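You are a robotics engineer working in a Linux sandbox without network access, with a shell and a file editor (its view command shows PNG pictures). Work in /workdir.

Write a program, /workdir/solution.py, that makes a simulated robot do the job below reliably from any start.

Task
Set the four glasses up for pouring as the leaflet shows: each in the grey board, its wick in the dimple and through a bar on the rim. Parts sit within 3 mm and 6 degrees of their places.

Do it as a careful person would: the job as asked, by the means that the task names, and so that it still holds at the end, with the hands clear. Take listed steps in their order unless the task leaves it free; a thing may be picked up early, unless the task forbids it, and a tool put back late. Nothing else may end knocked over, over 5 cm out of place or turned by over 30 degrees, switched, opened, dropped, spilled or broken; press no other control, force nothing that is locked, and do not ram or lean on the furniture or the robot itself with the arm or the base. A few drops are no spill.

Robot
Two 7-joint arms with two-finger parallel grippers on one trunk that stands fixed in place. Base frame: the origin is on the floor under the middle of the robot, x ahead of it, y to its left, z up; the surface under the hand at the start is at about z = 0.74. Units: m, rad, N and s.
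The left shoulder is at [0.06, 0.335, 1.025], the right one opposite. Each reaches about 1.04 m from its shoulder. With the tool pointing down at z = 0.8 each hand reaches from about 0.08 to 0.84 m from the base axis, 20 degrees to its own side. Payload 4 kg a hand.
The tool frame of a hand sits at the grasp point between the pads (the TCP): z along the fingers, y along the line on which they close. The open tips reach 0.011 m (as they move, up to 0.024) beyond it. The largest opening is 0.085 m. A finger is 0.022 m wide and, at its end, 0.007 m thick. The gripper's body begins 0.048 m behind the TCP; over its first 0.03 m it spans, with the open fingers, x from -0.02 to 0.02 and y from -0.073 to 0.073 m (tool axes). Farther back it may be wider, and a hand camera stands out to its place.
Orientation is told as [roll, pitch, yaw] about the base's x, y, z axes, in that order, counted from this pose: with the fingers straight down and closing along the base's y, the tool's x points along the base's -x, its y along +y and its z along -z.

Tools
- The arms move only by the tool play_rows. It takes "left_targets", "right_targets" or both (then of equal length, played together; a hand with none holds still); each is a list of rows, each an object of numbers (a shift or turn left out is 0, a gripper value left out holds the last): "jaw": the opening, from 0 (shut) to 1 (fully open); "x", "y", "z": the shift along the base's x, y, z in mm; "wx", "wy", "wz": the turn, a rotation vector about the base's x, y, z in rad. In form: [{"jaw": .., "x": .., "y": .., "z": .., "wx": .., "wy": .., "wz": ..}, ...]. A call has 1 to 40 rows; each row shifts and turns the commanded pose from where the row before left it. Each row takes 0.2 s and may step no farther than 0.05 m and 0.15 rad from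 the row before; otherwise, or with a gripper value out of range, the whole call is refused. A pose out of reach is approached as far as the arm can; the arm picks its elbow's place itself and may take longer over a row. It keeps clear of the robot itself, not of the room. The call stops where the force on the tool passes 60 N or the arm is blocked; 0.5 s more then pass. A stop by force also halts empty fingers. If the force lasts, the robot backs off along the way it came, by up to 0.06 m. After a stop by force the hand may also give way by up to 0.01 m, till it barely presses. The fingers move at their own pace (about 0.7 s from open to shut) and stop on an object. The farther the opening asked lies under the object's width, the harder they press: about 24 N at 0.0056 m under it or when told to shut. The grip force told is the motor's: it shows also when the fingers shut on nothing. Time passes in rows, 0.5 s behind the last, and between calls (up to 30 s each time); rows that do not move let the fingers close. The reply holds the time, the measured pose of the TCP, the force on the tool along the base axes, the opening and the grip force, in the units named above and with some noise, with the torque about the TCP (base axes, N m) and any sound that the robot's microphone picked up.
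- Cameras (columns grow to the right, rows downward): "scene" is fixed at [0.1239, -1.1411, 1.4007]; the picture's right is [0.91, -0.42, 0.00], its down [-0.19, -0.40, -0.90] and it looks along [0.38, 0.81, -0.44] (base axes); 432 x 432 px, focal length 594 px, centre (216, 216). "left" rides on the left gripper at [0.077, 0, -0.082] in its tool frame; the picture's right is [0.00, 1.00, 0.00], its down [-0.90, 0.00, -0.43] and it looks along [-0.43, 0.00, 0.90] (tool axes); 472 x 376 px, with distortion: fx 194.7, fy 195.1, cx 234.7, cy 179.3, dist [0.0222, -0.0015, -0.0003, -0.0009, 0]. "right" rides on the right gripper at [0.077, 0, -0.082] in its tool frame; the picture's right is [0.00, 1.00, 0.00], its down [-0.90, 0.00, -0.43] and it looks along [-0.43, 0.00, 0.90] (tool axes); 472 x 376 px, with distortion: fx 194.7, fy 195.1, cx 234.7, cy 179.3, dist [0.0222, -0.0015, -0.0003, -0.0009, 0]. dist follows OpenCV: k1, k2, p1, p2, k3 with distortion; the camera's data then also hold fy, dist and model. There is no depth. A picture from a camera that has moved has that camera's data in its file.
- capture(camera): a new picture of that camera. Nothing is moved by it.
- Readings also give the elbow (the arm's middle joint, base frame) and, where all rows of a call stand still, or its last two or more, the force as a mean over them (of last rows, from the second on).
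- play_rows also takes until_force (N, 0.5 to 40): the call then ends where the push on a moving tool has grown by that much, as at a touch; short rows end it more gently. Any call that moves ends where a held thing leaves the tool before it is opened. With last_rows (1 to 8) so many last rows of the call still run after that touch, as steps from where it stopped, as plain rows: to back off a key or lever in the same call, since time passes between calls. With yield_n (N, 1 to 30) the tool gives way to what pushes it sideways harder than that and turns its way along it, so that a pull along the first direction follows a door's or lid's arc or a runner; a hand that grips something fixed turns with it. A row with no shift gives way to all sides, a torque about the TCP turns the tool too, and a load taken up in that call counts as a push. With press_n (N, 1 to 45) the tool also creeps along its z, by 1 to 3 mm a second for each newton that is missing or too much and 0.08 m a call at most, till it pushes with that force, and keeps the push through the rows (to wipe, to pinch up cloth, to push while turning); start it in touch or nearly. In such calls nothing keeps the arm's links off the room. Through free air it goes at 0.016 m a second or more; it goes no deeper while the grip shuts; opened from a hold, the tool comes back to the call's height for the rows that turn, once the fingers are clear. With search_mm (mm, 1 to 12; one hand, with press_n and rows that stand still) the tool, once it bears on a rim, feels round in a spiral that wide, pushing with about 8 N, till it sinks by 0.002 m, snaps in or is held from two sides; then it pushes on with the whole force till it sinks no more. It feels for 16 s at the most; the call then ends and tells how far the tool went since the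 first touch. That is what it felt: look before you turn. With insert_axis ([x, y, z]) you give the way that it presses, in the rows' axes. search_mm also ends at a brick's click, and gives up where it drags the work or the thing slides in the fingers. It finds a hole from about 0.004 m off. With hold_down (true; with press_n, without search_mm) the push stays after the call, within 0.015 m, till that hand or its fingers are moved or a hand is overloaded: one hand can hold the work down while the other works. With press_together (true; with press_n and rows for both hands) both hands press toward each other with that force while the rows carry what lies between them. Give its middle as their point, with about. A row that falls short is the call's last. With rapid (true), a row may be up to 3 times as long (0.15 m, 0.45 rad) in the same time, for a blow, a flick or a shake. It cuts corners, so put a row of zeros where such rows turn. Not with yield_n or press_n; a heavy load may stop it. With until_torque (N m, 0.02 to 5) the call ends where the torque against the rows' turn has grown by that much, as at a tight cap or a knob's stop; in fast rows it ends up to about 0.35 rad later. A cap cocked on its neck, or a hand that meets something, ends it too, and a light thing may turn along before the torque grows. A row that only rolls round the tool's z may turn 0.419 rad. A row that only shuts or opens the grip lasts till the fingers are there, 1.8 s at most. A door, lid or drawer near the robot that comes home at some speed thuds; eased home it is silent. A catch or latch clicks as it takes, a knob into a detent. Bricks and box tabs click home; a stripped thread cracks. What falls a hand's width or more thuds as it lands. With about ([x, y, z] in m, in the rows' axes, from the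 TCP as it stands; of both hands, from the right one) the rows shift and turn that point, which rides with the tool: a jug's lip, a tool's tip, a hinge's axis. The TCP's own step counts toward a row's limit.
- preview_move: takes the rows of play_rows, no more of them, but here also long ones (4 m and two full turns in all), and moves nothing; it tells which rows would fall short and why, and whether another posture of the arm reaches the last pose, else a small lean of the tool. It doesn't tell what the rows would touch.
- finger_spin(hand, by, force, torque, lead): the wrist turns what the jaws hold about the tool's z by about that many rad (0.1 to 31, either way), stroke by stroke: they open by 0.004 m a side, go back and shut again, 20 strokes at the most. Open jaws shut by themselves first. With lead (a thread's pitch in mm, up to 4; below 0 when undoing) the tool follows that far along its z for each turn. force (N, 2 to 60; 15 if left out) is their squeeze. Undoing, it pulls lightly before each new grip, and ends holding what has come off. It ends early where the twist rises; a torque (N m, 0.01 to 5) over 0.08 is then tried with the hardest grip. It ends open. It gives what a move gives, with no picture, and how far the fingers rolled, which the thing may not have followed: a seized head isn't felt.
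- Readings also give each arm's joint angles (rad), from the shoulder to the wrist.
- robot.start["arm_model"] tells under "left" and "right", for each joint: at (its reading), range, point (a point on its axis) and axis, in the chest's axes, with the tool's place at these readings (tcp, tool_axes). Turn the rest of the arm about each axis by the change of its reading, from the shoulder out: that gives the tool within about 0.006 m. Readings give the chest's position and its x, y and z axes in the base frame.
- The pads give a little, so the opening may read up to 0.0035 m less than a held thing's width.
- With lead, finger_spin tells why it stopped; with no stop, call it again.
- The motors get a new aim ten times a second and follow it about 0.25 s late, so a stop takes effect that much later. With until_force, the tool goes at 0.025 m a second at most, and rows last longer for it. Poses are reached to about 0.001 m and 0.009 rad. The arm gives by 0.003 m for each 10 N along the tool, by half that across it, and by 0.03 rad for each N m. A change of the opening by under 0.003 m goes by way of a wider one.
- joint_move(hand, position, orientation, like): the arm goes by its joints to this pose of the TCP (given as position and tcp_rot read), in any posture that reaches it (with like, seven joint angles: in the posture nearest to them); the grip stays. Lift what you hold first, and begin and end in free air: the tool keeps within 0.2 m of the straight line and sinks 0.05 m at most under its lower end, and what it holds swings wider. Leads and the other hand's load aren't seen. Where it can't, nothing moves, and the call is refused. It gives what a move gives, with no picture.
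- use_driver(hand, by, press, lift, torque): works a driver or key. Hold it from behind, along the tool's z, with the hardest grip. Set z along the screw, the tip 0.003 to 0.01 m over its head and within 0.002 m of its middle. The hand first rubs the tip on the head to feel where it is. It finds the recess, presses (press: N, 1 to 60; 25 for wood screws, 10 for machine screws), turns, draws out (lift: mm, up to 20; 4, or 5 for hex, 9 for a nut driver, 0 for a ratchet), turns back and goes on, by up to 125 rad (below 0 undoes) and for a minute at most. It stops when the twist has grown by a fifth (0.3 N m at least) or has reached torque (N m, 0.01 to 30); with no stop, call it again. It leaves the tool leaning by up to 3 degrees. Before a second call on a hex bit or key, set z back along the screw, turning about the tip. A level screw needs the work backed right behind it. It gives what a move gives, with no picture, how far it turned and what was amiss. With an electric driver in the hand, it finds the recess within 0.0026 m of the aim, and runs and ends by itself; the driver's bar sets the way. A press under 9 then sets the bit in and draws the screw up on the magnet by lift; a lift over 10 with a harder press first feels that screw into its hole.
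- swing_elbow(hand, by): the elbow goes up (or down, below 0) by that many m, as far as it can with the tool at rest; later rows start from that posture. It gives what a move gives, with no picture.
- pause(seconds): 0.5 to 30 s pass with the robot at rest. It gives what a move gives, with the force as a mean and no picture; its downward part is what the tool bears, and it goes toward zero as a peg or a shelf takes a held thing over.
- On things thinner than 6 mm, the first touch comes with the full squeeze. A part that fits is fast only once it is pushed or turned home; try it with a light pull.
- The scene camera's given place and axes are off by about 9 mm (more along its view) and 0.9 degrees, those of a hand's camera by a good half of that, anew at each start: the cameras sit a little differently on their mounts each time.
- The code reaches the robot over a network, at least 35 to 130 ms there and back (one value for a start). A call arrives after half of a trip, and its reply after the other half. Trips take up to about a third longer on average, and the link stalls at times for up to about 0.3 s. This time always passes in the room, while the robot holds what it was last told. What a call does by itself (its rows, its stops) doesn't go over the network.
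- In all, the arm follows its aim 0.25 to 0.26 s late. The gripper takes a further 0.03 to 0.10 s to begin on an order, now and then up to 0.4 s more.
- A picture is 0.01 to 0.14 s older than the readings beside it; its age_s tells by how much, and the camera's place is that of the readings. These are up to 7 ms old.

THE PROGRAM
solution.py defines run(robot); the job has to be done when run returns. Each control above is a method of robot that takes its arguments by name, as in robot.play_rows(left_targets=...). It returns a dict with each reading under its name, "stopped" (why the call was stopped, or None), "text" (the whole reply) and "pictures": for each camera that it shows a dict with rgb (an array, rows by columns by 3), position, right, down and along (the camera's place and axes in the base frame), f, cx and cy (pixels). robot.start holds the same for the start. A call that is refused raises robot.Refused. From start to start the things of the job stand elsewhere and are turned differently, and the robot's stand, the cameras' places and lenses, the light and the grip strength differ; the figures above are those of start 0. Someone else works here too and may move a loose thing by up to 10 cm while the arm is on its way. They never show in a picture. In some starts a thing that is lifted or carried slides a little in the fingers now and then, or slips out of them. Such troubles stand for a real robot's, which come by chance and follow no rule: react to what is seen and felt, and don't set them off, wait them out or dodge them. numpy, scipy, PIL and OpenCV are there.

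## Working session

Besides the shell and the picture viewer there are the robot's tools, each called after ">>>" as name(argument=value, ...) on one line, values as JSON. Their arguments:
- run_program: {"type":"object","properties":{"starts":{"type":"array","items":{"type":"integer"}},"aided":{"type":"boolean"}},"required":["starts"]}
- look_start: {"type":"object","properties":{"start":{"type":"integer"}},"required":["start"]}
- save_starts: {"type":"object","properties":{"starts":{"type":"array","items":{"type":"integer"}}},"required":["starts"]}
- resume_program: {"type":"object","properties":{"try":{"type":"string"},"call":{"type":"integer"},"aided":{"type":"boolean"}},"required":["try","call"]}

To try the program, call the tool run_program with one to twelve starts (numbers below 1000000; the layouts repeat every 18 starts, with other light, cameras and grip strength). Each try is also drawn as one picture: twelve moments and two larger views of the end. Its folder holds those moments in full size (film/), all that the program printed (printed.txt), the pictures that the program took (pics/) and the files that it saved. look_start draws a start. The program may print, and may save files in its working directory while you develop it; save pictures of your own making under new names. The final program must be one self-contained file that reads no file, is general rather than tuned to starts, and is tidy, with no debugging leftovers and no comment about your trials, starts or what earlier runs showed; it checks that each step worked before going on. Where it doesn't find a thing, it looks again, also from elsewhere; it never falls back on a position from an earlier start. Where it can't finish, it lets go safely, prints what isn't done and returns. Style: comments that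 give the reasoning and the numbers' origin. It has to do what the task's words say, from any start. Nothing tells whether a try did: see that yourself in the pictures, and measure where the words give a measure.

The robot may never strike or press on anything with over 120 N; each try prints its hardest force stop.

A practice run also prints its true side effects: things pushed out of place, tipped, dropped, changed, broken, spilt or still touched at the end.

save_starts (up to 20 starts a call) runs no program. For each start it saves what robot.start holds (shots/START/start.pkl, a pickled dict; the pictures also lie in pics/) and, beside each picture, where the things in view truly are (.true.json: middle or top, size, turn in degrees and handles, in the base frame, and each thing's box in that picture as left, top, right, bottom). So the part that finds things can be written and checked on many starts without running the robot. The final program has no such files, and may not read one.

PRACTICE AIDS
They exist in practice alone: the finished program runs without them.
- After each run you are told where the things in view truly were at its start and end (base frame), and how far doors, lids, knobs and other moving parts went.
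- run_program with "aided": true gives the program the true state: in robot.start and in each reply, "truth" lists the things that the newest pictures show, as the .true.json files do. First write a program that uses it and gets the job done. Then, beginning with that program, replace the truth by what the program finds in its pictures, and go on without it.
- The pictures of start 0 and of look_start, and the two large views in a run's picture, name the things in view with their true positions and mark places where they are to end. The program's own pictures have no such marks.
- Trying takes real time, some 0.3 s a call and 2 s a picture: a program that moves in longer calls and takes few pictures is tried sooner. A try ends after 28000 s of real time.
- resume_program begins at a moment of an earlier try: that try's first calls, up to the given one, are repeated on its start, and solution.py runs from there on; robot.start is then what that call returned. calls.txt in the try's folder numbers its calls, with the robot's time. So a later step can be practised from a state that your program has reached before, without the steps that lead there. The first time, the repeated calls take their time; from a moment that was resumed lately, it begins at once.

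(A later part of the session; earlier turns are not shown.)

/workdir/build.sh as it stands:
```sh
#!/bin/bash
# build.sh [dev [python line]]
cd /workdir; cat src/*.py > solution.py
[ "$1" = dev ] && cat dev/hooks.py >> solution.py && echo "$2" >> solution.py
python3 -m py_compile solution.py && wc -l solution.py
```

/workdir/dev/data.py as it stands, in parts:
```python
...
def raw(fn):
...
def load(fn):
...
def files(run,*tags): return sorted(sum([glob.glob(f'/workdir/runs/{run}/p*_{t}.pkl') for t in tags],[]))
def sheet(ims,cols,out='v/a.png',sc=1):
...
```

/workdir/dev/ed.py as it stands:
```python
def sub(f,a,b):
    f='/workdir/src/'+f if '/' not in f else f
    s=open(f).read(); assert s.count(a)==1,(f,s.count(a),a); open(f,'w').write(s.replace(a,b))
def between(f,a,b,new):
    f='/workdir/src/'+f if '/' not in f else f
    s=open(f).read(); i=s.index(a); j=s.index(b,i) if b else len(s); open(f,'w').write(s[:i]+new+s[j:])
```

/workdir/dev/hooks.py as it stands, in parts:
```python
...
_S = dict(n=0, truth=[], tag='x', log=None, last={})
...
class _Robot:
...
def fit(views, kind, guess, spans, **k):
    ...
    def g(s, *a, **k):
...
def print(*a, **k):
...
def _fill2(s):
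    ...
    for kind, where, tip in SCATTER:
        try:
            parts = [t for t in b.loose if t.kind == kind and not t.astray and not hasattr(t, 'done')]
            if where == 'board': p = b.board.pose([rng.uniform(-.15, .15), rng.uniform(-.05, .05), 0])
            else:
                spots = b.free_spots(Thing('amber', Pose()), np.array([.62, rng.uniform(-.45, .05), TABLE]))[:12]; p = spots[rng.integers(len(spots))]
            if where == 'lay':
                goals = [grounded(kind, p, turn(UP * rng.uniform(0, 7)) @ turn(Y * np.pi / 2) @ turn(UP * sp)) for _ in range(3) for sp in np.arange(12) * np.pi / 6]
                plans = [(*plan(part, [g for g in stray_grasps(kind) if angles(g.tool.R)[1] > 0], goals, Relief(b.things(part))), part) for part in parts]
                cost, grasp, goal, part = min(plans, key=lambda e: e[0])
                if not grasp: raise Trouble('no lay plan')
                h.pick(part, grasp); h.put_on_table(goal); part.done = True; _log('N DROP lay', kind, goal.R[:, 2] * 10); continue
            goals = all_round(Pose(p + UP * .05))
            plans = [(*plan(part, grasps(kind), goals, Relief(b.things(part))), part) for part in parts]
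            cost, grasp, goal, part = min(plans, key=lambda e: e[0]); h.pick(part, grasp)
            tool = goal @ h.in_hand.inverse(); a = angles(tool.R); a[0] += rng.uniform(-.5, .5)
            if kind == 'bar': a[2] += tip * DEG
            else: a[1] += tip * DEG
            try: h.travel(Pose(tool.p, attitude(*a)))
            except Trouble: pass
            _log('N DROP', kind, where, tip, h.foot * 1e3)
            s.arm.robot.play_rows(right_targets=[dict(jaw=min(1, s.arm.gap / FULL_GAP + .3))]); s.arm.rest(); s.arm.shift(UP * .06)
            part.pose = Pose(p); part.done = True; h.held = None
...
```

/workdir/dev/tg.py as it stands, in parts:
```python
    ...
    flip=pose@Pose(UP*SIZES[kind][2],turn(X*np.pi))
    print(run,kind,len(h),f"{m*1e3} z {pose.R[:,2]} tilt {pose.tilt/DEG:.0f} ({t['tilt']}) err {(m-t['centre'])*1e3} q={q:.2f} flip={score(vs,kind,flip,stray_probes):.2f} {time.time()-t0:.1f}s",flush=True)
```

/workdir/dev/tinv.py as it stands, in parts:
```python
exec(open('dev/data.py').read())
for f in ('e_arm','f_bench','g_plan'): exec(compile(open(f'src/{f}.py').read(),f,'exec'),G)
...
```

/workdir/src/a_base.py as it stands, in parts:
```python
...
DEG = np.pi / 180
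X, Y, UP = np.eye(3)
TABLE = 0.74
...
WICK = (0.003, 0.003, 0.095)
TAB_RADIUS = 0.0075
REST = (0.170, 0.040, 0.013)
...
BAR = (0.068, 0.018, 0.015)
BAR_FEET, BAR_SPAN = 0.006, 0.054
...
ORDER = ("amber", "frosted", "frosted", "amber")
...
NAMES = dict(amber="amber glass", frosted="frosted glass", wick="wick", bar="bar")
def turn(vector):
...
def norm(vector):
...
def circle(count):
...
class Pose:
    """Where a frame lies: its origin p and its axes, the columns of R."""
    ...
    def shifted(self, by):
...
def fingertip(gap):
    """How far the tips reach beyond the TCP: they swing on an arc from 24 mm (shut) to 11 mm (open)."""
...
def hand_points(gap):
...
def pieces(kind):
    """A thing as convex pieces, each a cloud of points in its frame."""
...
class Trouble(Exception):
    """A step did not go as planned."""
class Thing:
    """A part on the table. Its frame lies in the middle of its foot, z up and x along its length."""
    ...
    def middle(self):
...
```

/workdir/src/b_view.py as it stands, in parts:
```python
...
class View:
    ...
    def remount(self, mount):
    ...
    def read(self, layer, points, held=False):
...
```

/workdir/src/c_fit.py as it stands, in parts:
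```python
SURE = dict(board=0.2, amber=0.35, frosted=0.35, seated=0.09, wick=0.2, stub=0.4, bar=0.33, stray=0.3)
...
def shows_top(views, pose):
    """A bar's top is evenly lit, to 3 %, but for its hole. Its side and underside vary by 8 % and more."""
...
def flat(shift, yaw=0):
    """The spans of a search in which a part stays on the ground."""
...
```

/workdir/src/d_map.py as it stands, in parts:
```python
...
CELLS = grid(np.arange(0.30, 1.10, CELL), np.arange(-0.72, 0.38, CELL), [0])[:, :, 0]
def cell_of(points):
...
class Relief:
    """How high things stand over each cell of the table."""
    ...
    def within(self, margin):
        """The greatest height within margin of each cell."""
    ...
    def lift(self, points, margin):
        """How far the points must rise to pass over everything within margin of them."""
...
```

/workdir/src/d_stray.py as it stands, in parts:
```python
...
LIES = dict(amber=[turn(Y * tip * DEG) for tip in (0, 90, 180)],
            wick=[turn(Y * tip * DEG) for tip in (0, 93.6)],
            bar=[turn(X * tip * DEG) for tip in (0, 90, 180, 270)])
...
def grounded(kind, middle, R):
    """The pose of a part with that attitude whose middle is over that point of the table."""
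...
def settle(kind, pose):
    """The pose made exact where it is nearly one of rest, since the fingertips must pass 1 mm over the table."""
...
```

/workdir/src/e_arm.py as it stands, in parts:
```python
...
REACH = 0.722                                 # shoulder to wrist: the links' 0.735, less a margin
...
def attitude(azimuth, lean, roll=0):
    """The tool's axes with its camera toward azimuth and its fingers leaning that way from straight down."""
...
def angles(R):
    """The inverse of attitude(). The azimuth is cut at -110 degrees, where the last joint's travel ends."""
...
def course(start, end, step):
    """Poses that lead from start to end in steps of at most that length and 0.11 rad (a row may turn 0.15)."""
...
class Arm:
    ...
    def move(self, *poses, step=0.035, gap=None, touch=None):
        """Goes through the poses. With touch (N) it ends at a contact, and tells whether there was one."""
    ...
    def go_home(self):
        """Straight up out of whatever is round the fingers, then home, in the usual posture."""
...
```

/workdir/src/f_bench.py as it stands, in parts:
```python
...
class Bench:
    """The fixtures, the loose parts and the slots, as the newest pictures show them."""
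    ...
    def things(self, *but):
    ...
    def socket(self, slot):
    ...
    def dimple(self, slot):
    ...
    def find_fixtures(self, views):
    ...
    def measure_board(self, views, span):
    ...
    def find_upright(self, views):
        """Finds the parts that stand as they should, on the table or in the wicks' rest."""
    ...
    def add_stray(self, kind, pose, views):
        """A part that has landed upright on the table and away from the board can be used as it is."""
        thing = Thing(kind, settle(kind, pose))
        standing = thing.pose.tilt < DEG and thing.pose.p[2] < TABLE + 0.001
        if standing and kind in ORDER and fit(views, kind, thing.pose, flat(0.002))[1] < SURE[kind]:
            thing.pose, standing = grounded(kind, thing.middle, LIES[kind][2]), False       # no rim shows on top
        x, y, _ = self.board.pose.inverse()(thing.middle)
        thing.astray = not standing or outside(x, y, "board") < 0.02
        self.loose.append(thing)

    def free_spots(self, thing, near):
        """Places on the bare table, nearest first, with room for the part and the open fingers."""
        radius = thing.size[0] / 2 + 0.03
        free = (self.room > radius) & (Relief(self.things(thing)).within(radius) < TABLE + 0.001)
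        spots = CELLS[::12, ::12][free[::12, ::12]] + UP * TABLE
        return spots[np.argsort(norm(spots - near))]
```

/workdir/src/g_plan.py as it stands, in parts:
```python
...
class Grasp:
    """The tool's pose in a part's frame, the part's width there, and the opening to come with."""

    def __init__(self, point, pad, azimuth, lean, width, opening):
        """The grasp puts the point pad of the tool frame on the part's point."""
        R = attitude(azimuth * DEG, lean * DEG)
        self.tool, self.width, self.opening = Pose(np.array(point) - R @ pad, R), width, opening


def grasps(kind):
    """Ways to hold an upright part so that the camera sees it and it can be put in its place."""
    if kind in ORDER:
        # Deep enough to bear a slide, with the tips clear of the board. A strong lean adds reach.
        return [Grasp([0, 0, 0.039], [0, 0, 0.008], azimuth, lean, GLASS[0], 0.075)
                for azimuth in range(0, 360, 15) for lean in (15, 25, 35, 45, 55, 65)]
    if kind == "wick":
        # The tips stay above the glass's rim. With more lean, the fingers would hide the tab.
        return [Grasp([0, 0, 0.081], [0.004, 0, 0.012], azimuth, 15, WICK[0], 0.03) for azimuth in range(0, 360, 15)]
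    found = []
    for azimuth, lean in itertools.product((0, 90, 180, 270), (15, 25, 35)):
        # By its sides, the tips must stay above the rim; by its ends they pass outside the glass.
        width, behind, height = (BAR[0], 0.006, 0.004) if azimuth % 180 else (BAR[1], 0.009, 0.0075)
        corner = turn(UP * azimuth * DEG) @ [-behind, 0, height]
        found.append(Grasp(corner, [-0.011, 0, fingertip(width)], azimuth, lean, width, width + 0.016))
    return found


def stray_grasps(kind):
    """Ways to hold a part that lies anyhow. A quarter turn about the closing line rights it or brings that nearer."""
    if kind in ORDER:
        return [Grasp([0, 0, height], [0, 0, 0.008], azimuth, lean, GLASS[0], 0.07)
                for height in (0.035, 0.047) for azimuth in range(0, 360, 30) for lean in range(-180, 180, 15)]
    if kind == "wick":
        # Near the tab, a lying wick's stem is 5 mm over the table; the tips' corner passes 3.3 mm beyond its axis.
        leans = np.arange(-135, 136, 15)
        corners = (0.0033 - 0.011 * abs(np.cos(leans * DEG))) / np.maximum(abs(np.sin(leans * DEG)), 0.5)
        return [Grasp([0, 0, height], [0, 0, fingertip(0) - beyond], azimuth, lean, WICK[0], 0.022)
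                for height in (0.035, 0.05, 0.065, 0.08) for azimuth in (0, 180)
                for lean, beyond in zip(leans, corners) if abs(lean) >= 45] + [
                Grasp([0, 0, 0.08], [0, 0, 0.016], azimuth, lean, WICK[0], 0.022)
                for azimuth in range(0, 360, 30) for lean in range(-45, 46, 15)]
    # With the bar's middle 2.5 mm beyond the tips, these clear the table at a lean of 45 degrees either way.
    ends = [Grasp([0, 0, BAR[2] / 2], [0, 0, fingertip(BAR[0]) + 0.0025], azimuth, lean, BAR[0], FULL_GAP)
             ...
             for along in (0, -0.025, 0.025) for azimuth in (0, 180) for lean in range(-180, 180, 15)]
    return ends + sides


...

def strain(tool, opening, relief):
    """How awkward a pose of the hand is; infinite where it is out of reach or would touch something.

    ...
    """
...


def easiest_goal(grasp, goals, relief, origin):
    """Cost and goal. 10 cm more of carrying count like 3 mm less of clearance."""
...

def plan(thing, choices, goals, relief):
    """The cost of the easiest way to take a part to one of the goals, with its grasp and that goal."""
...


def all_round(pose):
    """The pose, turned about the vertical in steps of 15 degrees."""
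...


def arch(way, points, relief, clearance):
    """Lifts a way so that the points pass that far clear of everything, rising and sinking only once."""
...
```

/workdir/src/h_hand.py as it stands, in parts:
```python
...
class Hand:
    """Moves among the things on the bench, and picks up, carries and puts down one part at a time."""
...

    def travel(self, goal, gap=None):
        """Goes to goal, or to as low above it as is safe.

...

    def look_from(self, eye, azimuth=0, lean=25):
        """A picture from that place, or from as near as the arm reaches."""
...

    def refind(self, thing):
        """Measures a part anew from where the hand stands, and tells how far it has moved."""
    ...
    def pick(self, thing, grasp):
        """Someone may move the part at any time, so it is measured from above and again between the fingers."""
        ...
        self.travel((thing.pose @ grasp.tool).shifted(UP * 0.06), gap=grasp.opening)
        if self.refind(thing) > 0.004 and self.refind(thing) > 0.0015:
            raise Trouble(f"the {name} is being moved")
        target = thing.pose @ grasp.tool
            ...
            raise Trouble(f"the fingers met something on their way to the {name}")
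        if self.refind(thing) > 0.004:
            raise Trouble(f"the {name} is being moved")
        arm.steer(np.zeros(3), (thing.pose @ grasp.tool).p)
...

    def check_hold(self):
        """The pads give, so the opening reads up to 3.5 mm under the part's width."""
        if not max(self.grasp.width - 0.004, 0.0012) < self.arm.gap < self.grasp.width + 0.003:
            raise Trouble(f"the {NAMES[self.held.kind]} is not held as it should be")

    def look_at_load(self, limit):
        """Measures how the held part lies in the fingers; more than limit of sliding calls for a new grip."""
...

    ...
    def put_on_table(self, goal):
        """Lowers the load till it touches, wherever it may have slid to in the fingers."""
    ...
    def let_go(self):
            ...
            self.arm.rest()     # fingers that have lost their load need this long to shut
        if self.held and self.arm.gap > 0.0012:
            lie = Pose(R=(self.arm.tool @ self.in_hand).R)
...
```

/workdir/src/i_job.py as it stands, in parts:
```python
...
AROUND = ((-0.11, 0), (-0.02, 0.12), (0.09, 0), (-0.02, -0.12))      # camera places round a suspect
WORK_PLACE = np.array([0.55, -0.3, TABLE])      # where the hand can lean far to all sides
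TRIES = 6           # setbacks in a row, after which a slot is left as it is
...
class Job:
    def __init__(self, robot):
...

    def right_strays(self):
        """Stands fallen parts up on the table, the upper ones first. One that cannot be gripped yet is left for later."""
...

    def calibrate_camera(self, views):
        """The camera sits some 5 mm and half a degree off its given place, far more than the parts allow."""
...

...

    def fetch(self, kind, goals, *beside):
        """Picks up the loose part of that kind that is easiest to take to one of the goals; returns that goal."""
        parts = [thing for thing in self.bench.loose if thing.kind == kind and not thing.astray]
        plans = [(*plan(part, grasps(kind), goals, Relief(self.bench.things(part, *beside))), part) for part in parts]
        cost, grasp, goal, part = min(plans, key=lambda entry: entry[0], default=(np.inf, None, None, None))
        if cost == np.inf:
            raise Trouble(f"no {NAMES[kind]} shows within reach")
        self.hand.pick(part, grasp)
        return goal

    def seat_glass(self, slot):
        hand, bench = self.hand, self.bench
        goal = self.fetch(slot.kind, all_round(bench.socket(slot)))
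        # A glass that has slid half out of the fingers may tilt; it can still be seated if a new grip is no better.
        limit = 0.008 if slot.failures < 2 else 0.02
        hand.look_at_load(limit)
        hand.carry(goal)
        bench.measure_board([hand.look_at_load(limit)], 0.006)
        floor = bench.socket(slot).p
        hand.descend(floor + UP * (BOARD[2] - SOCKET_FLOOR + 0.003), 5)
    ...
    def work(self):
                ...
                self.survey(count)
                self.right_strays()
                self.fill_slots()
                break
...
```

View /workdir/v/a.png

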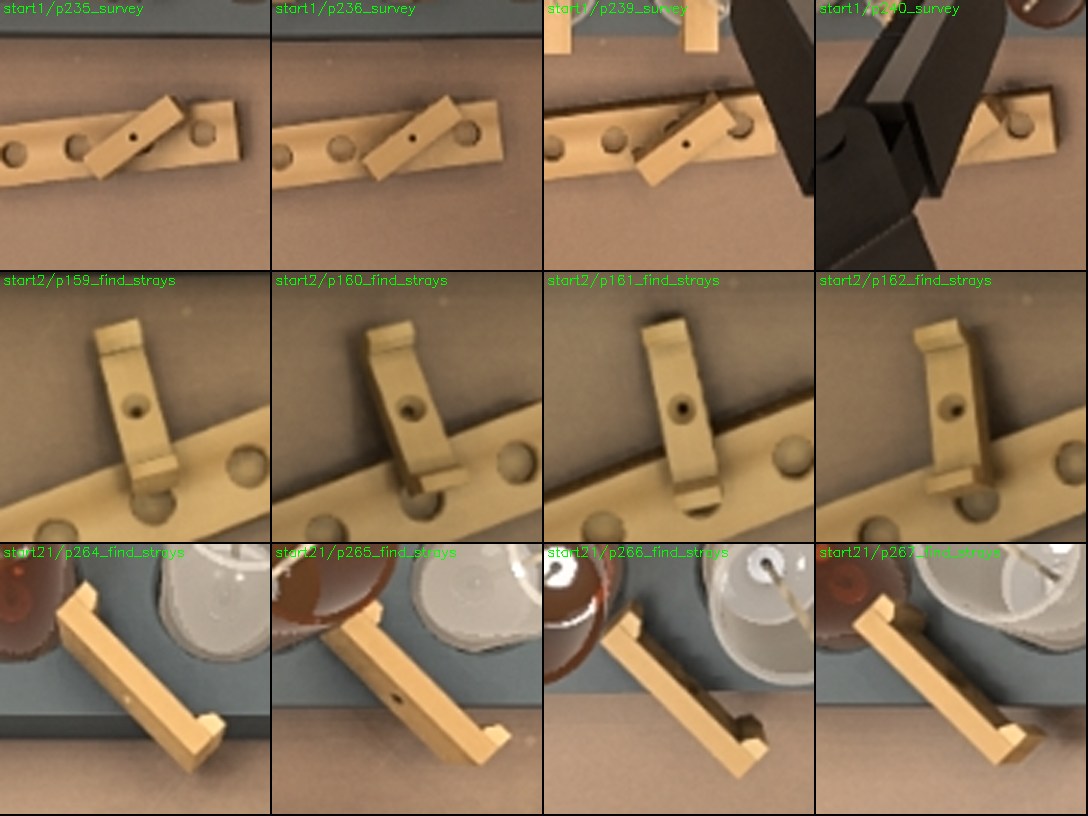

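```bash
cd /workdir && python3 - <<'E'
import sys; sys.path.insert(0,'dev')
from ed import *
sub('g_plan.py','''    def __init__(self, point, pad, azimuth, lean, width, opening):
        """The grasp puts the point pad of the tool frame on the part's point."""
        R = attitude(azimuth * DEG, lean * DEG)''','''    def __init__(self, point, pad, azimuth, lean, width, opening, roll=0):
        """The grasp puts the point pad of the tool frame on the part's point. Its angles are in degrees."""
        R = attitude(azimuth * DEG, lean * DEG, roll * DEG)''')
between('g_plan.py','    return ends + sides','def strain','''    # One that lies on its side and is hemmed in can still be pinched by its top and underside, between the feet.
    flats = [Grasp([along, 0, 0.0105], [0, 0, fingertip(0) - 0.005], azimuth, lean, BAR[2] - BAR_FEET, 0.022, roll)
             for along in (0, -0.013, 0.013) for azimuth in (0, 180) for roll in (-90, 90) for lean in (-15, 0, 15)]
    return ends + sides + flats


''')
between('g_plan.py','def plan(','def all_round','''def plan(thing, choices, goals, relief, relief_at_goal):
    """The cost of the easiest way to take a part to one of the goals, with its grasp and that goal."""
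    options = [(strain(thing.pose @ grasp.tool, grasp.opening, relief), grasp) for grasp in choices]
    best = (np.inf, None, None)
    for cost, grasp in sorted(options, key=lambda option: option[0]):
        if cost >= best[0]:
            break
        more, goal = easiest_goal(grasp, goals, relief_at_goal, thing.pose.p)
        if cost + more < best[0]:
            best = (cost + more, grasp, goal)
    return best


def righting_goals(thing, spots, relief):
    """Sets of goals for a stray part, best first: upright, then one more grasp away from upright, then two.

    Failing that, it is put down as it lies, and then falls flat.
    """
    choices = stray_grasps(thing.kind)
    spins = (0,) if thing.kind == "bar" else (0, np.pi)       # a round part may lie either side up
    lying = [turn(UP * yaw * DEG) @ lie @ turn(UP * spin)
             for yaw in range(0, 360, 30) for lie in LIES[thing.kind][1:] for spin in spins]
    goals = [all_round(Pose(spot)) for spot in spots]
    yield sum(goals, [])
    for _ in range(2):
        options = []
        for number, spot in enumerate(spots):
            onward = [(easiest_goal(grasp, goals[number], relief, spot)[0], grasp) for grasp in choices]
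            onward = [option for option in onward if option[0] < np.inf]
            for pose in (grounded(thing.kind, spot, R) for R in lying):
                costs = [more + strain(pose @ grasp.tool, grasp.opening, relief) for more, grasp in onward]
                options.append((min(costs, default=np.inf), number, pose))
        # Only the easiest are kept, as the part will not come to lie exactly as planned.
        options = sorted((option for option in options if option[0] < np.inf), key=lambda option: option[0])[:40]
        goals = [[pose for _, at, pose in options if at == number] for number in range(len(spots))]
        yield sum(goals, [])
    yield [grounded(thing.kind, spot, pose.R) for spot in spots for pose in all_round(thing.pose)]


''')
between('f_bench.py','    def free_spots','','''    def free_spots(self, thing, near):
        """Places on the bare table, nearest first and 24 mm apart, with room for the part and the open fingers."""
        radius = thing.size.max() / 2 + 0.024
        free = (self.room > radius) & (Relief(self.things(thing)).within(radius) < TABLE + 0.001)
        spots = CELLS[::12, ::12][free[::12, ::12]] + UP * TABLE
        return spots[np.argsort(norm(spots - near))]
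''')
sub('f_bench.py','''        if standing and kind in ORDER and fit(views, kind, thing.pose, flat(0.002))[1] < SURE[kind]:
            thing.pose, standing = grounded(kind, thing.middle, LIES[kind][2]), False       # no rim shows on top
''','''        # Glass and bar have much the same outline when upside down, but then no rim or smooth top shows.
        if standing and kind != "wick" and not (shows_top(views, thing.pose) if kind == "bar" else
                                                fit(views, kind, thing.pose, flat(0.002))[1] > SURE[kind]):
            thing.pose, standing = grounded(kind, thing.middle, thing.pose.R @ LIES[kind][2]), False
''')
between('i_job.py','    def right_strays','    def calibrate_camera','''    def set_upright(self, thing):
        """Stands a fallen or hemmed-in part up in the open, if it can be gripped."""
        for _ in range(4):      # at worst: out of a corner, upside down to its side, stood up; one to spare
            spots = []
            for spot in self.bench.free_spots(thing, WORK_PLACE):
                if len(spots) < 12 and all(norm(spot - other) > 0.045 for other in spots):
                    spots.append(spot)
            relief = Relief(self.bench.things(thing))
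            plans = (plan(thing, stray_grasps(thing.kind), goals, relief, relief)
                     for goals in righting_goals(thing, spots, relief))
            _, grasp, goal = next((entry for entry in plans if entry[0] < np.inf), (np.inf, None, None))
            if not grasp:
                return
            self.hand.pick(thing, grasp)
            self.hand.put_on_table(goal)
            thing.pose = settle(thing.kind, goal)
            thing.astray = thing.pose.tilt > DEG
            if not thing.astray:
                return

''')
between('i_job.py','    def fetch','    def seat_glass','''    def fetch(self, kind, goals, *beside):
        """Picks up the loose part of that kind that is easiest to take to one of the goals; returns that goal.

        At the goal, the fingers may come close to the things beside.
        """
        bench = self.bench
        parts = [thing for thing in bench.loose if thing.kind == kind]
        for hemmed_in in [None] + parts:
            if hemmed_in:
                self.set_upright(hemmed_in)
            plans = [(*plan(part, grasps(kind), goals, Relief(bench.things(part)), Relief(bench.things(part, *beside))), part)
                     for part in parts if not part.astray]
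            cost, grasp, goal, part = min(plans, key=lambda entry: entry[0], default=(np.inf, None, None, None))
            if cost < np.inf:
                self.hand.pick(part, grasp)
                return goal
        raise Trouble(f"no {NAMES[kind]} shows within reach")

''')
sub('i_job.py','''                self.right_strays()
''','''                for thing in sorted(self.bench.loose, key=lambda thing: -thing.middle[2]):      # the upper ones first
                    if thing.astray:
                        self.set_upright(thing)
''')
sub('i_job.py','WORK_PLACE = np.array([0.55, -0.3, TABLE]) ','WORK_PLACE = np.array([0.62, -0.25, TABLE]) ')
between('h_hand.py','    def travel','    def look_from','''    def way_to(self, goal, gap):
        """Poses that lead to goal, or to as low above it as is safe.

        A load goes low, and round things rather than over them, so that it would fall little and on nothing.
        """
        start = self.arm.tool
        relief, points = Relief(self.bench.things(self.held)), hand_points(round(max(gap or 0, self.arm.gap), 3))
        detours = [(0.5, 0)]
        if self.held:
            points = np.vstack([points] + [self.in_hand(piece) for piece in pieces(self.held.kind)])
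            detours = itertools.product((0.3, 0.8), (0, -0.06, 0.06, -0.12, 0.12))
        across = np.cross(UP, goal.p - start.p) / (norm((goal.p - start.p)[:2]) + 0.02)
        ways = []
        for share, aside in detours:
            via = between(start, goal, share).shifted(across * aside)
            if self.held:
                via.p[2] = min(start.p[2], goal.p[2])
            # A load may slide by almost 3 cm before it leaves the fingers.
            way = arch([start] + course(start, via, 0.015) + course(via, goal, 0.015), points, relief,
                       0.03 if self.held else 0.02)
            places = np.array([pose.p for pose in way])
            cells = tuple(cell_of(places).T)
            if aside == 0 or (self.bench.room[cells][1:-1].min() > 0.03 and max(map(stretch, way)) < REACH):
                over_things = np.mean(relief.within(0.02)[cells] > TABLE + 0.001)
                ways.append((places[:, 2].mean() + 0.06 * over_things + 0.2 * abs(aside), way))
        return min(ways, key=lambda entry: entry[0])[1]

    def travel(self, goal, gap=None):
        """The arm picks its own posture, and may wind itself against a joint's stop; going home unwinds it."""
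        for unwind in (False, True):
            if unwind:
                self.arm.go_home()
            way = self.way_to(goal, gap)
            self.arm.move(*way, gap=gap)
            if norm(self.arm.tool.p - way[-1].p) < 0.008:
                return
        raise Trouble("the arm fell short of its goal")

''')
sub('h_hand.py','''        if self.refind(thing) > 0.004 and self.refind(thing) > 0.0015:
''','''        # A stray part's height is known to 6 mm only, so it seems to shift as the camera moves.
        steady = 0.008 if thing.astray else 0.004
        if self.refind(thing) > steady and self.refind(thing) > 0.4 * steady:
''')
sub('h_hand.py','''        if self.refind(thing) > 0.004:
''','''        if self.refind(thing) > steady:
''')
sub('dev/hooks.py','''goals, Relief(b.things(part))), part) for part in parts]
                cost''','''goals, Relief(b.things(part)), Relief(b.things(part))), part) for part in parts]
                cost''')
sub('dev/hooks.py','grasps(kind), goals, Relief(b.things(part))), part) for part in parts]\n            cost','grasps(kind), goals, Relief(b.things(part)), Relief(b.things(part))), part) for part in parts]\n            cost')
E
grep -h "t=" runs/02[35]*/log.txt | grep -c . ; python3 - <<'E'
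# how often did the old second move (after falling >6 mm short) matter?
import re,glob
for f in sorted(glob.glob('/workdir/runs/02[35]*/log.txt')):
    L=[l for l in open(f) if ' t=' in l]; n=0
    for a,b in zip(L,L[1:]):
        if int(re.search(r'n=(\d+)',a)[1])>=6 and re.search(r'n=(\d+)',b)[1]=='1':
            import numpy as np
            c=np.array(re.search(r'cmd \[(.*?)\]',b)[1].split(),float)
            if np.linalg.norm(c)>6 and abs(c[2])<20: n+=1; last=(a[:70],c)
    print(f[-24:-8],n,last if n else '')
E
```

```text
2594
uns/023_start101 0 
uns/023_start102 0 
uns/023_start104 0 
/runs/025_start1 0 
/runs/025_start2 1 ('   #606 play_ n=23 t=1012.7 [ 533.2 -407.5  891.6] [ 0.3 14.8 -0. ] ga', array([  8.3, -11.7,   0. ]))
runs/025_start21 0 
```

```bash
cd /workdir && export OMP_NUM_THREADS=1 && python3 - <<'E'
import sys; sys.path.insert(0,'dev')
from ed import *
sub('h_hand.py','''            if norm(self.arm.tool.p - way[-1].p) < 0.008:
''','''            if norm(self.arm.tool.p - way[-1].p) > 0.006:
                self.arm.move(way[-1])
            if norm(self.arm.tool.p - way[-1].p) < 0.008:
''')
E
cat > dev/tright.py <<'E'
exec(open('dev/data.py').read())
for f in sorted(glob.glob('/workdir/src/[e-i]_*.py')): exec(compile(open(f).read(),f,'exec'),G)
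import time,re
def bench_of(run,stage):
    vs=[load(f) for f in files(run,'survey')[:6]]; m=raw(files(run,'refind')[0]).d['mount']
    for v in vs: v.remount(Pose(m[:3],turn(m[3:])))
    b=Bench(); b.find_fixtures(vs); b.measure_board(vs,.01); b.find_upright(vs)
    if stage>=1:
        b.loose=[t for t in b.loose if t.kind not in ORDER]
        for s in b.slots: s.glass=Thing(s.kind,b.socket(s))
    if stage>=2:
        b.loose=[t for t in b.loose if t.kind!='wick']
        for s in b.slots: s.wick=Thing('wick',b.dimple(s))
    b.room=np.where(b.room>0,b.room,0) if stage==0 else np.maximum(b.inland,0)
    return b
class H:
    def __init__(s): s.log=[]
    def pick(s,t,g): s.g=g; s.log.append(np.round(angles((t.pose@g.tool).R)/DEG).astype(int).tolist())
    def put_on_table(s,goal): s.log.append(((goal.p[:2]*1e3).round().astype(int).tolist(),round(goal.tilt/DEG),np.round(angles((goal@s.g.tool).R)/DEG).astype(int).tolist()))
rng=np.random.default_rng(1)
for run in sys.argv[1:]:
  for stage,kind in enumerate(('amber','wick','bar')):
    b=bench_of(run,stage); j=Job.__new__(Job); j.bench=b
    t=next(t for t in b.loose if t.kind==kind); p0=t.pose.p.copy()
    for k in range(4):
        for _ in range(200):
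            t.pose=grounded(kind,p0+[*rng.normal(0,.06,2),0],turn(UP*rng.uniform(0,7))@LIES[kind][1+k%(len(LIES[kind])-1) if kind=='bar' else 1]); t.astray=True
            pts=t.pose(np.vstack(pieces(kind)))
            if Relief(b.things(t)).lift(pts,.002)<=1e-4 and b.inland[tuple(cell_of(pts).T)].min()>0: break
        j.hand=H(); m=t.middle; t0=time.time(); j.set_upright(t)
        print(run[4:],kind,(m[:2]*1e3).round(),'OK' if not t.astray else 'FAIL',f'{time.time()-t0:.1f}s',j.hand.log)
E
python3 dev/tright.py 025_start1 025_start2 025_start21 | tr -d ',' | cut -c1-210
```

```text
start1 amber [645.  53.] OK 11.7s [[58 15 0] ([622 -431] 90 [-60 15 0]) [-60 -30 0] ([636 -456] 0 [0 60 0])]
start1 amber [546.  58.] FAIL 11.1s []
start1 amber [592.  39.] OK 0.1s [[40 30 0] ([732 -192] 0 [-90 -60 0])]
start1 amber [642.   5.] OK 9.3s [[36 15 0] ([761 -192] 90 [0 15 0]) [0 30 0] ([732 -192] 0 [-90 -60 0])]
start1 wick [ 567. -294.] FAIL 5.9s []
start1 wick [ 448. -253.] FAIL 5.5s []
start1 wick [ 429. -200.] OK 0.5s [[103 -34 0] ([492 -72] 0 [0 60 0])]
start1 wick [ 560. -214.] FAIL 6.5s []
start1 bar [ 472. -507.] OK 0.4s [[47 60 0] ([612 -504] 0 [30 -30 0])]
start1 bar [ 437. -452.] OK 4.7s [[28 -30 0] ([464 -90] 90 [-60 60 0]) [-60 -30 0] ([468 -96] 0 [-15 60 0])]
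start1 bar [ 426. -457.] OK 5.4s [[-30 15 0] ([620 -504] 90 [0 15 0]) [0 45 0] ([612 -504] 0 [-90 -45 0])]
start1 bar [ 538. -554.] OK 0.4s [[66 -45 0] ([612 -504] 0 [-15 45 0])]
start2 amber [512.  29.] FAIL 15.1s []
start2 amber [568. 106.] FAIL 11.3s []
start2 amber [539.  31.] OK 10.1s [[77 0 0] ([483 -383] 90 [60 0 0]) [60 45 0] ([468 -408] 0 [0 -45 0])]
start2 amber [522.  73.] OK 8.2s [[22 15 0] ([483 -383] 90 [60 15 0]) [60 45 0] ([468 -408] 0 [0 -45 0])]
start2 wick [531. -64.] OK 0.4s [[11 49 0] ([516 -24] 0 [-75 -45 0])]
start2 wick [567.  -1.] OK 0.2s [[61 34 0] ([564 24] 0 [120 -60 0])]
start2 wick [ 417. -206.] OK 0.2s [[79 49 0] ([516 -24] 0 [-75 -45 0])]
start2 wick [ 504. -114.] FAIL 5.3s []
start2 bar [ 554. -429.] OK 0.2s [[110 -30 0] ([540 -432] 0 [30 60 0])]
start2 bar [ 582. -505.] OK 4.3s [[-62 60 0] ([572 -480] 90 [0 -30 0]) [0 45 0] ([564 -480] 0 [-60 -45 0])]
start2 bar [ 652. -498.] OK 4.1s [[-68 0 0] ([572 -480] 90 [0 0 0]) [0 45 0] ([564 -480] 0 [-60 -45 0])]
start2 bar [ 609. -487.] OK 0.4s [[-21 45 0] ([612 -456] 0 [-75 -45 0])]
start21 amber [505.  47.] OK 12.6s [[20 15 0] ([598 97] 90 [-60 15 0]) [-60 -30 0] ([612 72] 0 [0 60 0])]
start21 amber [589.  23.] OK 12.7s [[19 0 0] ([555 -1] 90 [120 0 0]) [-60 60 0] ([540 24] 0 [-30 -30 0])]
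start21 amber [506.  56.] OK 0.6s [[-27 -30 0] ([540 24] 0 [-45 60 0])]
start21 amber [543.  26.] OK 15.4s [[79 15 0] ([555 -1] 90 [120 15 0]) [-60 60 0] ([540 24] 0 [-30 -30 0])]
start21 wick [ 507. -337.] OK 5.7s [[-19 4 0] ([587 -168] 94 [0 4 0]) [0 49 0] ([540 -168] 0 [60 -45 0])]
start21 wick [ 530. -440.] OK 0.6s [[-69 -34 0] ([540 -168] 0 [-15 60 0])]
start21 wick [ 743. -309.] FAIL 6.5s []
start21 wick [ 507. -368.] OK 0.5s [[-49 49 0] ([540 -168] 0 [60 -45 0])]
start21 bar [ 754. -537.] OK 0.2s [[24 45 0] ([780 -456] 0 [195 -45 0])]
start21 bar [ 669. -562.] OK 3.7s [[80 -30 0] ([512 -162] 90 [-60 60 0]) [-60 -30 0] ([516 -168] 0 [-15 60 0])]
start21 bar [ 734. -508.] OK 4.3s [[-30 15 0] ([512 -126] 90 [60 15 0]) [60 -45 0] ([516 -120] 0 [0 45 0])]
start21 bar [ 776. -518.] OK 0.2s [[5 60 0] ([780 -456] 0 [165 -30 0])]
```

```bash
cd /workdir && export OMP_NUM_THREADS=1 && cat > dev/thang.py <<'E'
src=open('dev/tright.py').read(); exec(src[:src.index('rng=np')])
def variants():
    base=stray_grasps('wick'); out={'22':base}
    import copy
    def op(gs,o):
        r=[copy.copy(g) for g in gs]
        for g in r: g.opening=o
        return r
    out['12']=op(base,.012)
    def extra(hs,leans):
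        leans=np.array(leans); corners=(0.0033-0.011*abs(np.cos(leans*DEG)))/np.maximum(abs(np.sin(leans*DEG)),.5)
        return [Grasp([0,0,h],[0,0,fingertip(0)-b],az,l,WICK[0],.012) for h in hs for az in (0,180) for l,b in zip(leans,corners)]
    out['12+ends']=out['12']+extra((.018,),[-105,-90,-75,75,90,105])+extra((.09,),[-105,-90,-75,-60,60,75,90,105])
    return out
V=variants(); rng=np.random.default_rng(1); tot={k:0 for k in V}; N=0
for run in sys.argv[1:]:
    b=bench_of(run,1); W=[t for t in b.loose if t.kind=='wick']; b.loose=[t for t in b.loose if t.kind!='wick']
    rel=Relief(b.things()); t=W[0]; P=[w.pose.p.copy() for w in W]
    for k in range(40):
        for _ in range(200):
            t.pose=grounded('wick',P[k%4]+[*rng.normal(0,.05,2),0],turn(UP*rng.uniform(0,7))@LIES['wick'][1])
            pts=t.pose(np.vstack(pieces('wick')))
            if rel.lift(pts,.002)<=1e-4 and b.inland[tuple(cell_of(pts).T)].min()>0: break
        N+=1
        for name,gs in V.items(): tot[name]+=any(strain(t.pose@g.tool,g.opening,rel)<np.inf for g in gs)
print(N,tot)
E
python3 dev/thang.py 025_start1 025_start2 025_start21 023_start101 023_start102
```

```text
200 {'22': 142, '12': 150, '12+ends': 159}
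```

```bash
cd /workdir && export OMP_NUM_THREADS=1 && cat > /tmp/t.py <<'E'
src=open('dev/thang.py').read(); exec(src[:src.index('V=variants')])
gs=variants()['12+ends']; rng=np.random.default_rng(1); ims=[]; n2=n0=0
for run in ['025_start1','025_start2','025_start21','023_start101','023_start102']:
    b=bench_of(run,1); W=[t for t in b.loose if t.kind=='wick']; b.loose=[t for t in b.loose if t.kind!='wick']
    rel=Relief(b.things()); t=W[0]; P=[w.pose.p.copy() for w in W]
    im=cv2.cvtColor(((rel.heights-TABLE)*2500+60*(b.inland>0)).clip(0,255).astype(np.uint8),cv2.COLOR_GRAY2BGR); im=cv2.resize(im,None,fx=2,fy=2,interpolation=0)
    for k in range(40):
        for _ in range(200):
            t.pose=grounded('wick',P[k%4]+[*rng.normal(0,.05,2),0],turn(UP*rng.uniform(0,7))@LIES['wick'][1])
            pts=t.pose(np.vstack(pieces('wick')))
            if rel.lift(pts,.002)<=1e-4 and b.inland[tuple(cell_of(pts).T)].min()>0: break
        ok=any(strain(t.pose@g.tool,g.opening,rel)<np.inf for g in gs)
        if not ok:
            ok2=any(rel.lift((t.pose@g.tool)(hand_points(g.opening)),.004)<-.001 and abs(angles((t.pose@g.tool).R)[1])<1.1 for g in gs)
            a,c=[tuple((cell_of(t.pose(UP*z))[::-1]*2).tolist()) for z in (0,.095)]; col=(0,255,255) if ok2 else (0,0,255)
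            cv2.line(im,a,c,col,1); cv2.circle(im,a,3,col,1)
    ims.append(im[40:460,200:750][::-1,::-1].copy())
sheet(ims,3,sc=.75)
E
python3 /tmp/t.py
```

```text
(no output)
```

View /workdir/v/a.png

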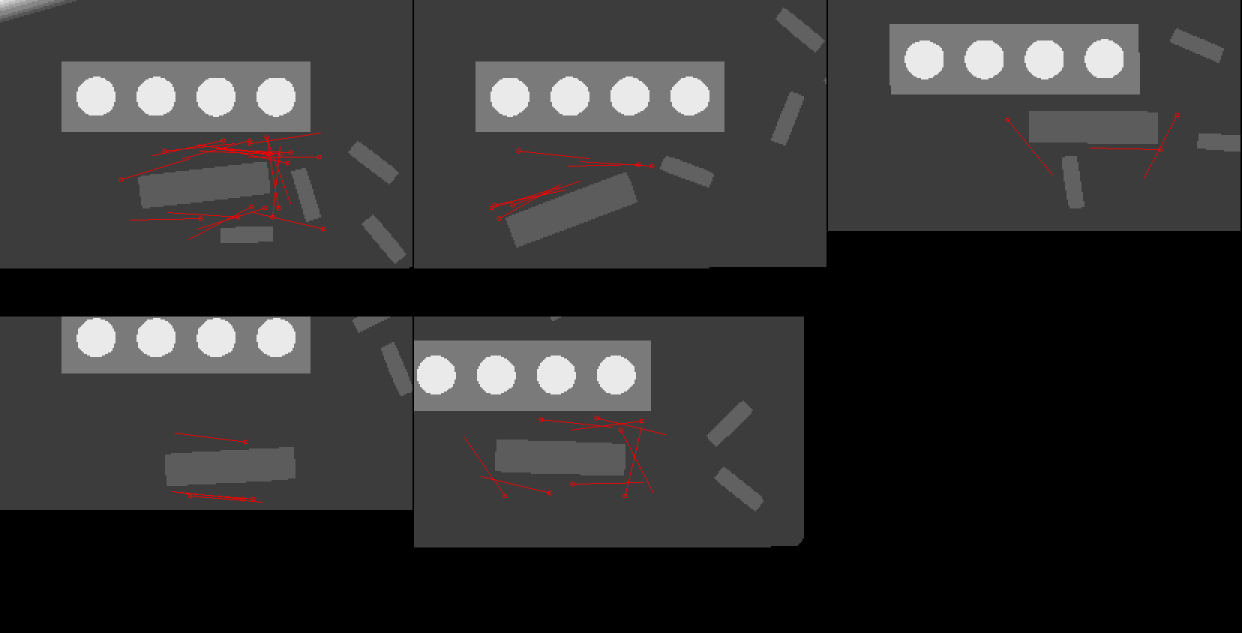

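```bash
cd /workdir && export OMP_NUM_THREADS=1 && python3 - <<'E'
import sys; sys.path.insert(0,'dev')
from ed import *
between('g_plan.py','''    if kind == "wick":
        # Near the tab''','''    # With the bar's middle''','''    if kind == "wick":
        # Near the tab, a lying wick's stem is 5 mm over the table; the tips' corner passes 3.3 mm beyond its axis.
        leans = np.array([lean for lean in range(-135, 136, 15) if abs(lean) >= 45])
        beyond = (0.0033 - 0.011 * abs(np.cos(leans * DEG))) / abs(np.sin(leans * DEG))
        lying = [Grasp([0, 0, height], [0, 0, fingertip(0) - depth], azimuth, lean, WICK[0], 0.018)
                 for height in (0.035, 0.05, 0.065, 0.08) for azimuth in (0, 180) for lean, depth in zip(leans, beyond)]
        leaning = [Grasp([0, 0, 0.08], [0, 0, 0.016], azimuth, lean, WICK[0], 0.022)
                   for azimuth in range(0, 360, 30) for lean in range(-45, 46, 15)]
        # Close beside the board or the rest, there is only room to pinch the tab, 3 mm above the stem's axis.
        tabs = [Grasp([0, 0, TAB / 2], [aside, 0, fingertip(0) + 0.003], azimuth, 0, TAB, 0.014, roll)
                for aside in (0, -0.008, 0.008) for azimuth in (90, 270) for roll in (-90, 90)]
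        return lying + leaning + tabs
''')
sub('a_base.py','TAB_RADIUS = 0.0075','TAB, TAB_RADIUS = 0.001, 0.0075')
between('h_hand.py','    def check_hold','    def look_at_load','''    def holding(self):
        """The pads give, so the opening reads up to 3.5 mm under a part's width; shut on nothing, it reads 0."""
        return self.held and self.arm.gap > 0.4 * min(self.grasp.width, WICK[0])

    def check_hold(self):
        if not (self.holding() and -0.004 < self.arm.gap - self.grasp.width < 0.003):
            raise Trouble(f"the {NAMES[self.held.kind]} is not held as it should be")

''')
s=open('src/h_hand.py').read().replace('if self.held and self.arm.gap > 0.0012:','if self.holding():').replace('''"""The pads give, so the opening reads up to 3.5 mm under a part's width; shut on nothing, it reads 0."""''','''"""Shut on nothing, the opening reads 0."""''').replace('''    def check_hold(self):
''','''    def check_hold(self):
        """The pads give, so the opening reads up to 3.5 mm under the part's width."""
'''); open('src/h_hand.py','w').write(s)
E
cat > /tmp/t.py <<'E'
src=open('dev/thang.py').read(); exec(src.replace('V=variants()',"V=dict(all=stray_grasps('wick'))"))
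E
python3 /tmp/t.py 025_start1 025_start2 025_start21 023_start101 023_start102
cat >> dev/hooks.py <<'E'

# only tab pinches / flat pinches on the first move
PINCH = 0
_sg = stray_grasps
def stray_grasps(kind):
    if PINCH and kind != 'amber' and kind != 'frosted' and not _S.get('pinched'): return [g for g in _sg(kind) if g.width in (TAB, BAR[2] - BAR_FEET)]
    return _sg(kind)
_put3 = Hand.put_on_table
def _put4(s, goal): _S['pinched'] = True; return _put3(s, goal)
Hand.put_on_table = _put4
E
./build.sh dev "PINCH = 1; SCATTER = [0]; ROUNDS = 4"
```

```text
200 {'all': 188}
1581 solution.py
```

>>> resume_program(try="runs/025_start1", call=275, aided=true)

```text
start 1: the program ran to its end; ended at 887 s after 242 calls; force stops 0; side effects: none; picture: runs/026_start1/film.png
truly, at the start (base frame, m): amber glass middle [0.532, -0.015, 0.769], turned -136.0 degrees; tabbed wick middle [0.505, -0.181, 0.795], turned -83.0 degrees; wick bar middle [0.499, -0.38, 0.747], turned -163.0 degrees; frosted glass middle [0.487, 0.091, 0.769], turned -91.0 degrees; tabbed wick middle [0.51, -0.223, 0.795], turned -83.0 degrees; wick bar middle [0.542, -0.47, 0.747], turned 53.0 degrees; frosted glass middle [0.502, -0.105, 0.769], turned 3.0 degrees; tabbed wick middle [0.515, -0.265, 0.795], turned -83.0 degrees; wick bar middle [0.446, -0.3, 0.747], turned 90.0 degrees; amber glass middle [0.624, 0.004, 0.769], turned 149.0 degrees; tabbed wick middle [0.52, -0.307, 0.795], turned -83.0 degrees; wick bar middle [0.44, -0.484, 0.747], turned 40.0 degrees; wick rest middle [0.512, -0.244, 0.746], turned -83.0 degrees; gift tray middle [0.602, 0.325, 0.755], turned -90.0 degrees; pouring board middle [0.63, -0.22, 0.752], turned -90.0 degrees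; purple wax rose middle [0.82, 0.28, 0.759], turned -90.0 degrees
truly, at the end (base frame, m): amber glass middle [0.63, -0.339, 0.781], turned -91.0 degrees; tabbed wick middle [0.528, -0.141, 0.744], turned -94.0 degrees; wick bar middle [0.499, -0.38, 0.747], turned -163.0 degrees; frosted glass middle [0.631, -0.26, 0.781], turned -46.0 degrees; tabbed wick middle [0.51, -0.223, 0.795], turned -83.0 degrees; wick bar middle [0.542, -0.47, 0.747], turned 53.0 degrees; frosted glass middle [0.63, -0.18, 0.781], turned -12.0 degrees; tabbed wick middle [0.515, -0.265, 0.795], turned -83.0 degrees; wick bar middle [0.446, -0.3, 0.747], turned 90.0 degrees; amber glass middle [0.629, -0.101, 0.781], turned 147.0 degrees; tabbed wick middle [0.52, -0.306, 0.795], turned -83.0 degrees; wick bar middle [0.44, -0.484, 0.747], turned 40.0 degrees; wick rest middle [0.512, -0.244, 0.746], turned -83.0 degrees; pouring board middle [0.63, -0.22, 0.752], turned -90.0 degrees; gift tray middle [0.602, 0.325, 0.755], turned -90.0 degrees
Setback: strays left
Setback: strays left
Setback: strays left
Setback: strays left
Not done: socket 1 from the left lacks its wick, bar; socket 2 from the left lacks its wick, bar; socket 3 from the left lacks its wick, bar; socket 4 from the left lacks its wick, bar
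```

```bash
cd /workdir && python3 - <<'E'
import sys; sys.path.insert(0,'dev')
from ed import *
between('/workdir/dev/hooks.py','# only tab pinches','','''# first lay the stray flat in the open, then allow only a tab pinch / flat pinch
PINCH = 0
_sg, _rg = stray_grasps, righting_goals
def stray_grasps(kind):
    if PINCH and _S.get('puts', 0) == 1: return [g for g in _sg(kind) if g.width in (TAB, BAR[2] - BAR_FEET)]
    return _sg(kind)
def righting_goals(thing, spots, relief):
    if PINCH and _S.get('puts', 0) == 0: return [[grounded(thing.kind, s, turn(UP * y) @ LIES[thing.kind][1] @ turn(UP * sp)) for s in spots for y in range(6) for sp in (0, np.pi * (thing.kind == 'wick'))]]
    return _rg(thing, spots, relief)
_put3 = Hand.put_on_table
def _put4(s, goal): _S['puts'] = _S.get('puts', 0) + 1; return _put3(s, goal)
Hand.put_on_table = _put4
''')
E
./build.sh dev "PINCH = 1; SCATTER = [0]; ROUNDS = 2"
```

```text
1584 solution.py
```

>>> resume_program(try="runs/025_start1", call=275, aided=true)

```text
start 1: the program ran to its end; ended at 790 s after 186 calls; force stops 0; side effects: none; picture: runs/027_start1/film.png
truly, at the start (base frame, m): amber glass middle [0.532, -0.015, 0.769], turned -136.0 degrees; tabbed wick middle [0.505, -0.181, 0.795], turned -83.0 degrees; wick bar middle [0.499, -0.38, 0.747], turned -163.0 degrees; frosted glass middle [0.487, 0.091, 0.769], turned -91.0 degrees; tabbed wick middle [0.51, -0.223, 0.795], turned -83.0 degrees; wick bar middle [0.542, -0.47, 0.747], turned 53.0 degrees; frosted glass middle [0.502, -0.105, 0.769], turned 3.0 degrees; tabbed wick middle [0.515, -0.265, 0.795], turned -83.0 degrees; wick bar middle [0.446, -0.3, 0.747], turned 90.0 degrees; amber glass middle [0.624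, 0.004, 0.769], turned 149.0 degrees; tabbed wick middle [0.52, -0.307, 0.795], turned -83.0 degrees; wick bar middle [0.44, -0.484, 0.747], turned 40.0 degrees; wick rest middle [0.512, -0.244, 0.746], turned -83.0 degrees; gift tray middle [0.602, 0.325, 0.755], turned -90.0 degrees; pouring board middle [0.63, -0.22, 0.752], turned -90.0 degrees; purple wax rose middle [0.82, 0.28, 0.759], turned -90.0 degrees
truly, at the end (base frame, m): amber glass middle [0.63, -0.339, 0.781], turned -91.0 degrees; tabbed wick middle [0.492, -0.072, 0.787], turned 118.0 degrees; wick bar middle [0.499, -0.38, 0.747], turned -163.0 degrees; frosted glass middle [0.631, -0.26, 0.781], turned -46.0 degrees; tabbed wick middle [0.51, -0.223, 0.795], turned -83.0 degrees; wick bar middle [0.542, -0.47, 0.747], turned 53.0 degrees; frosted glass middle [0.63, -0.18, 0.781], turned -12.0 degrees; tabbed wick middle [0.515, -0.265, 0.795], turned -83.0 degrees; wick bar middle [0.446, -0.3, 0.747], turned 90.0 degrees; amber glass middle [0.629, -0.101, 0.781], turned 147.0 degrees; tabbed wick middle [0.52, -0.306, 0.795], turned -83.0 degrees; wick bar middle [0.44, -0.484, 0.747], turned 40.0 degrees; wick rest middle [0.512, -0.244, 0.746], turned -83.0 degrees; pouring board middle [0.63, -0.22, 0.752], turned -90.0 degrees; gift tray middle [0.602, 0.325, 0.755], turned -90.0 degrees
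Setback: the wick is being moved
Not done: socket 1 from the left lacks its wick, bar; socket 2 from the left lacks its wick, bar; socket 3 from the left lacks its wick, bar; socket 4 from the left lacks its wick, bar
```

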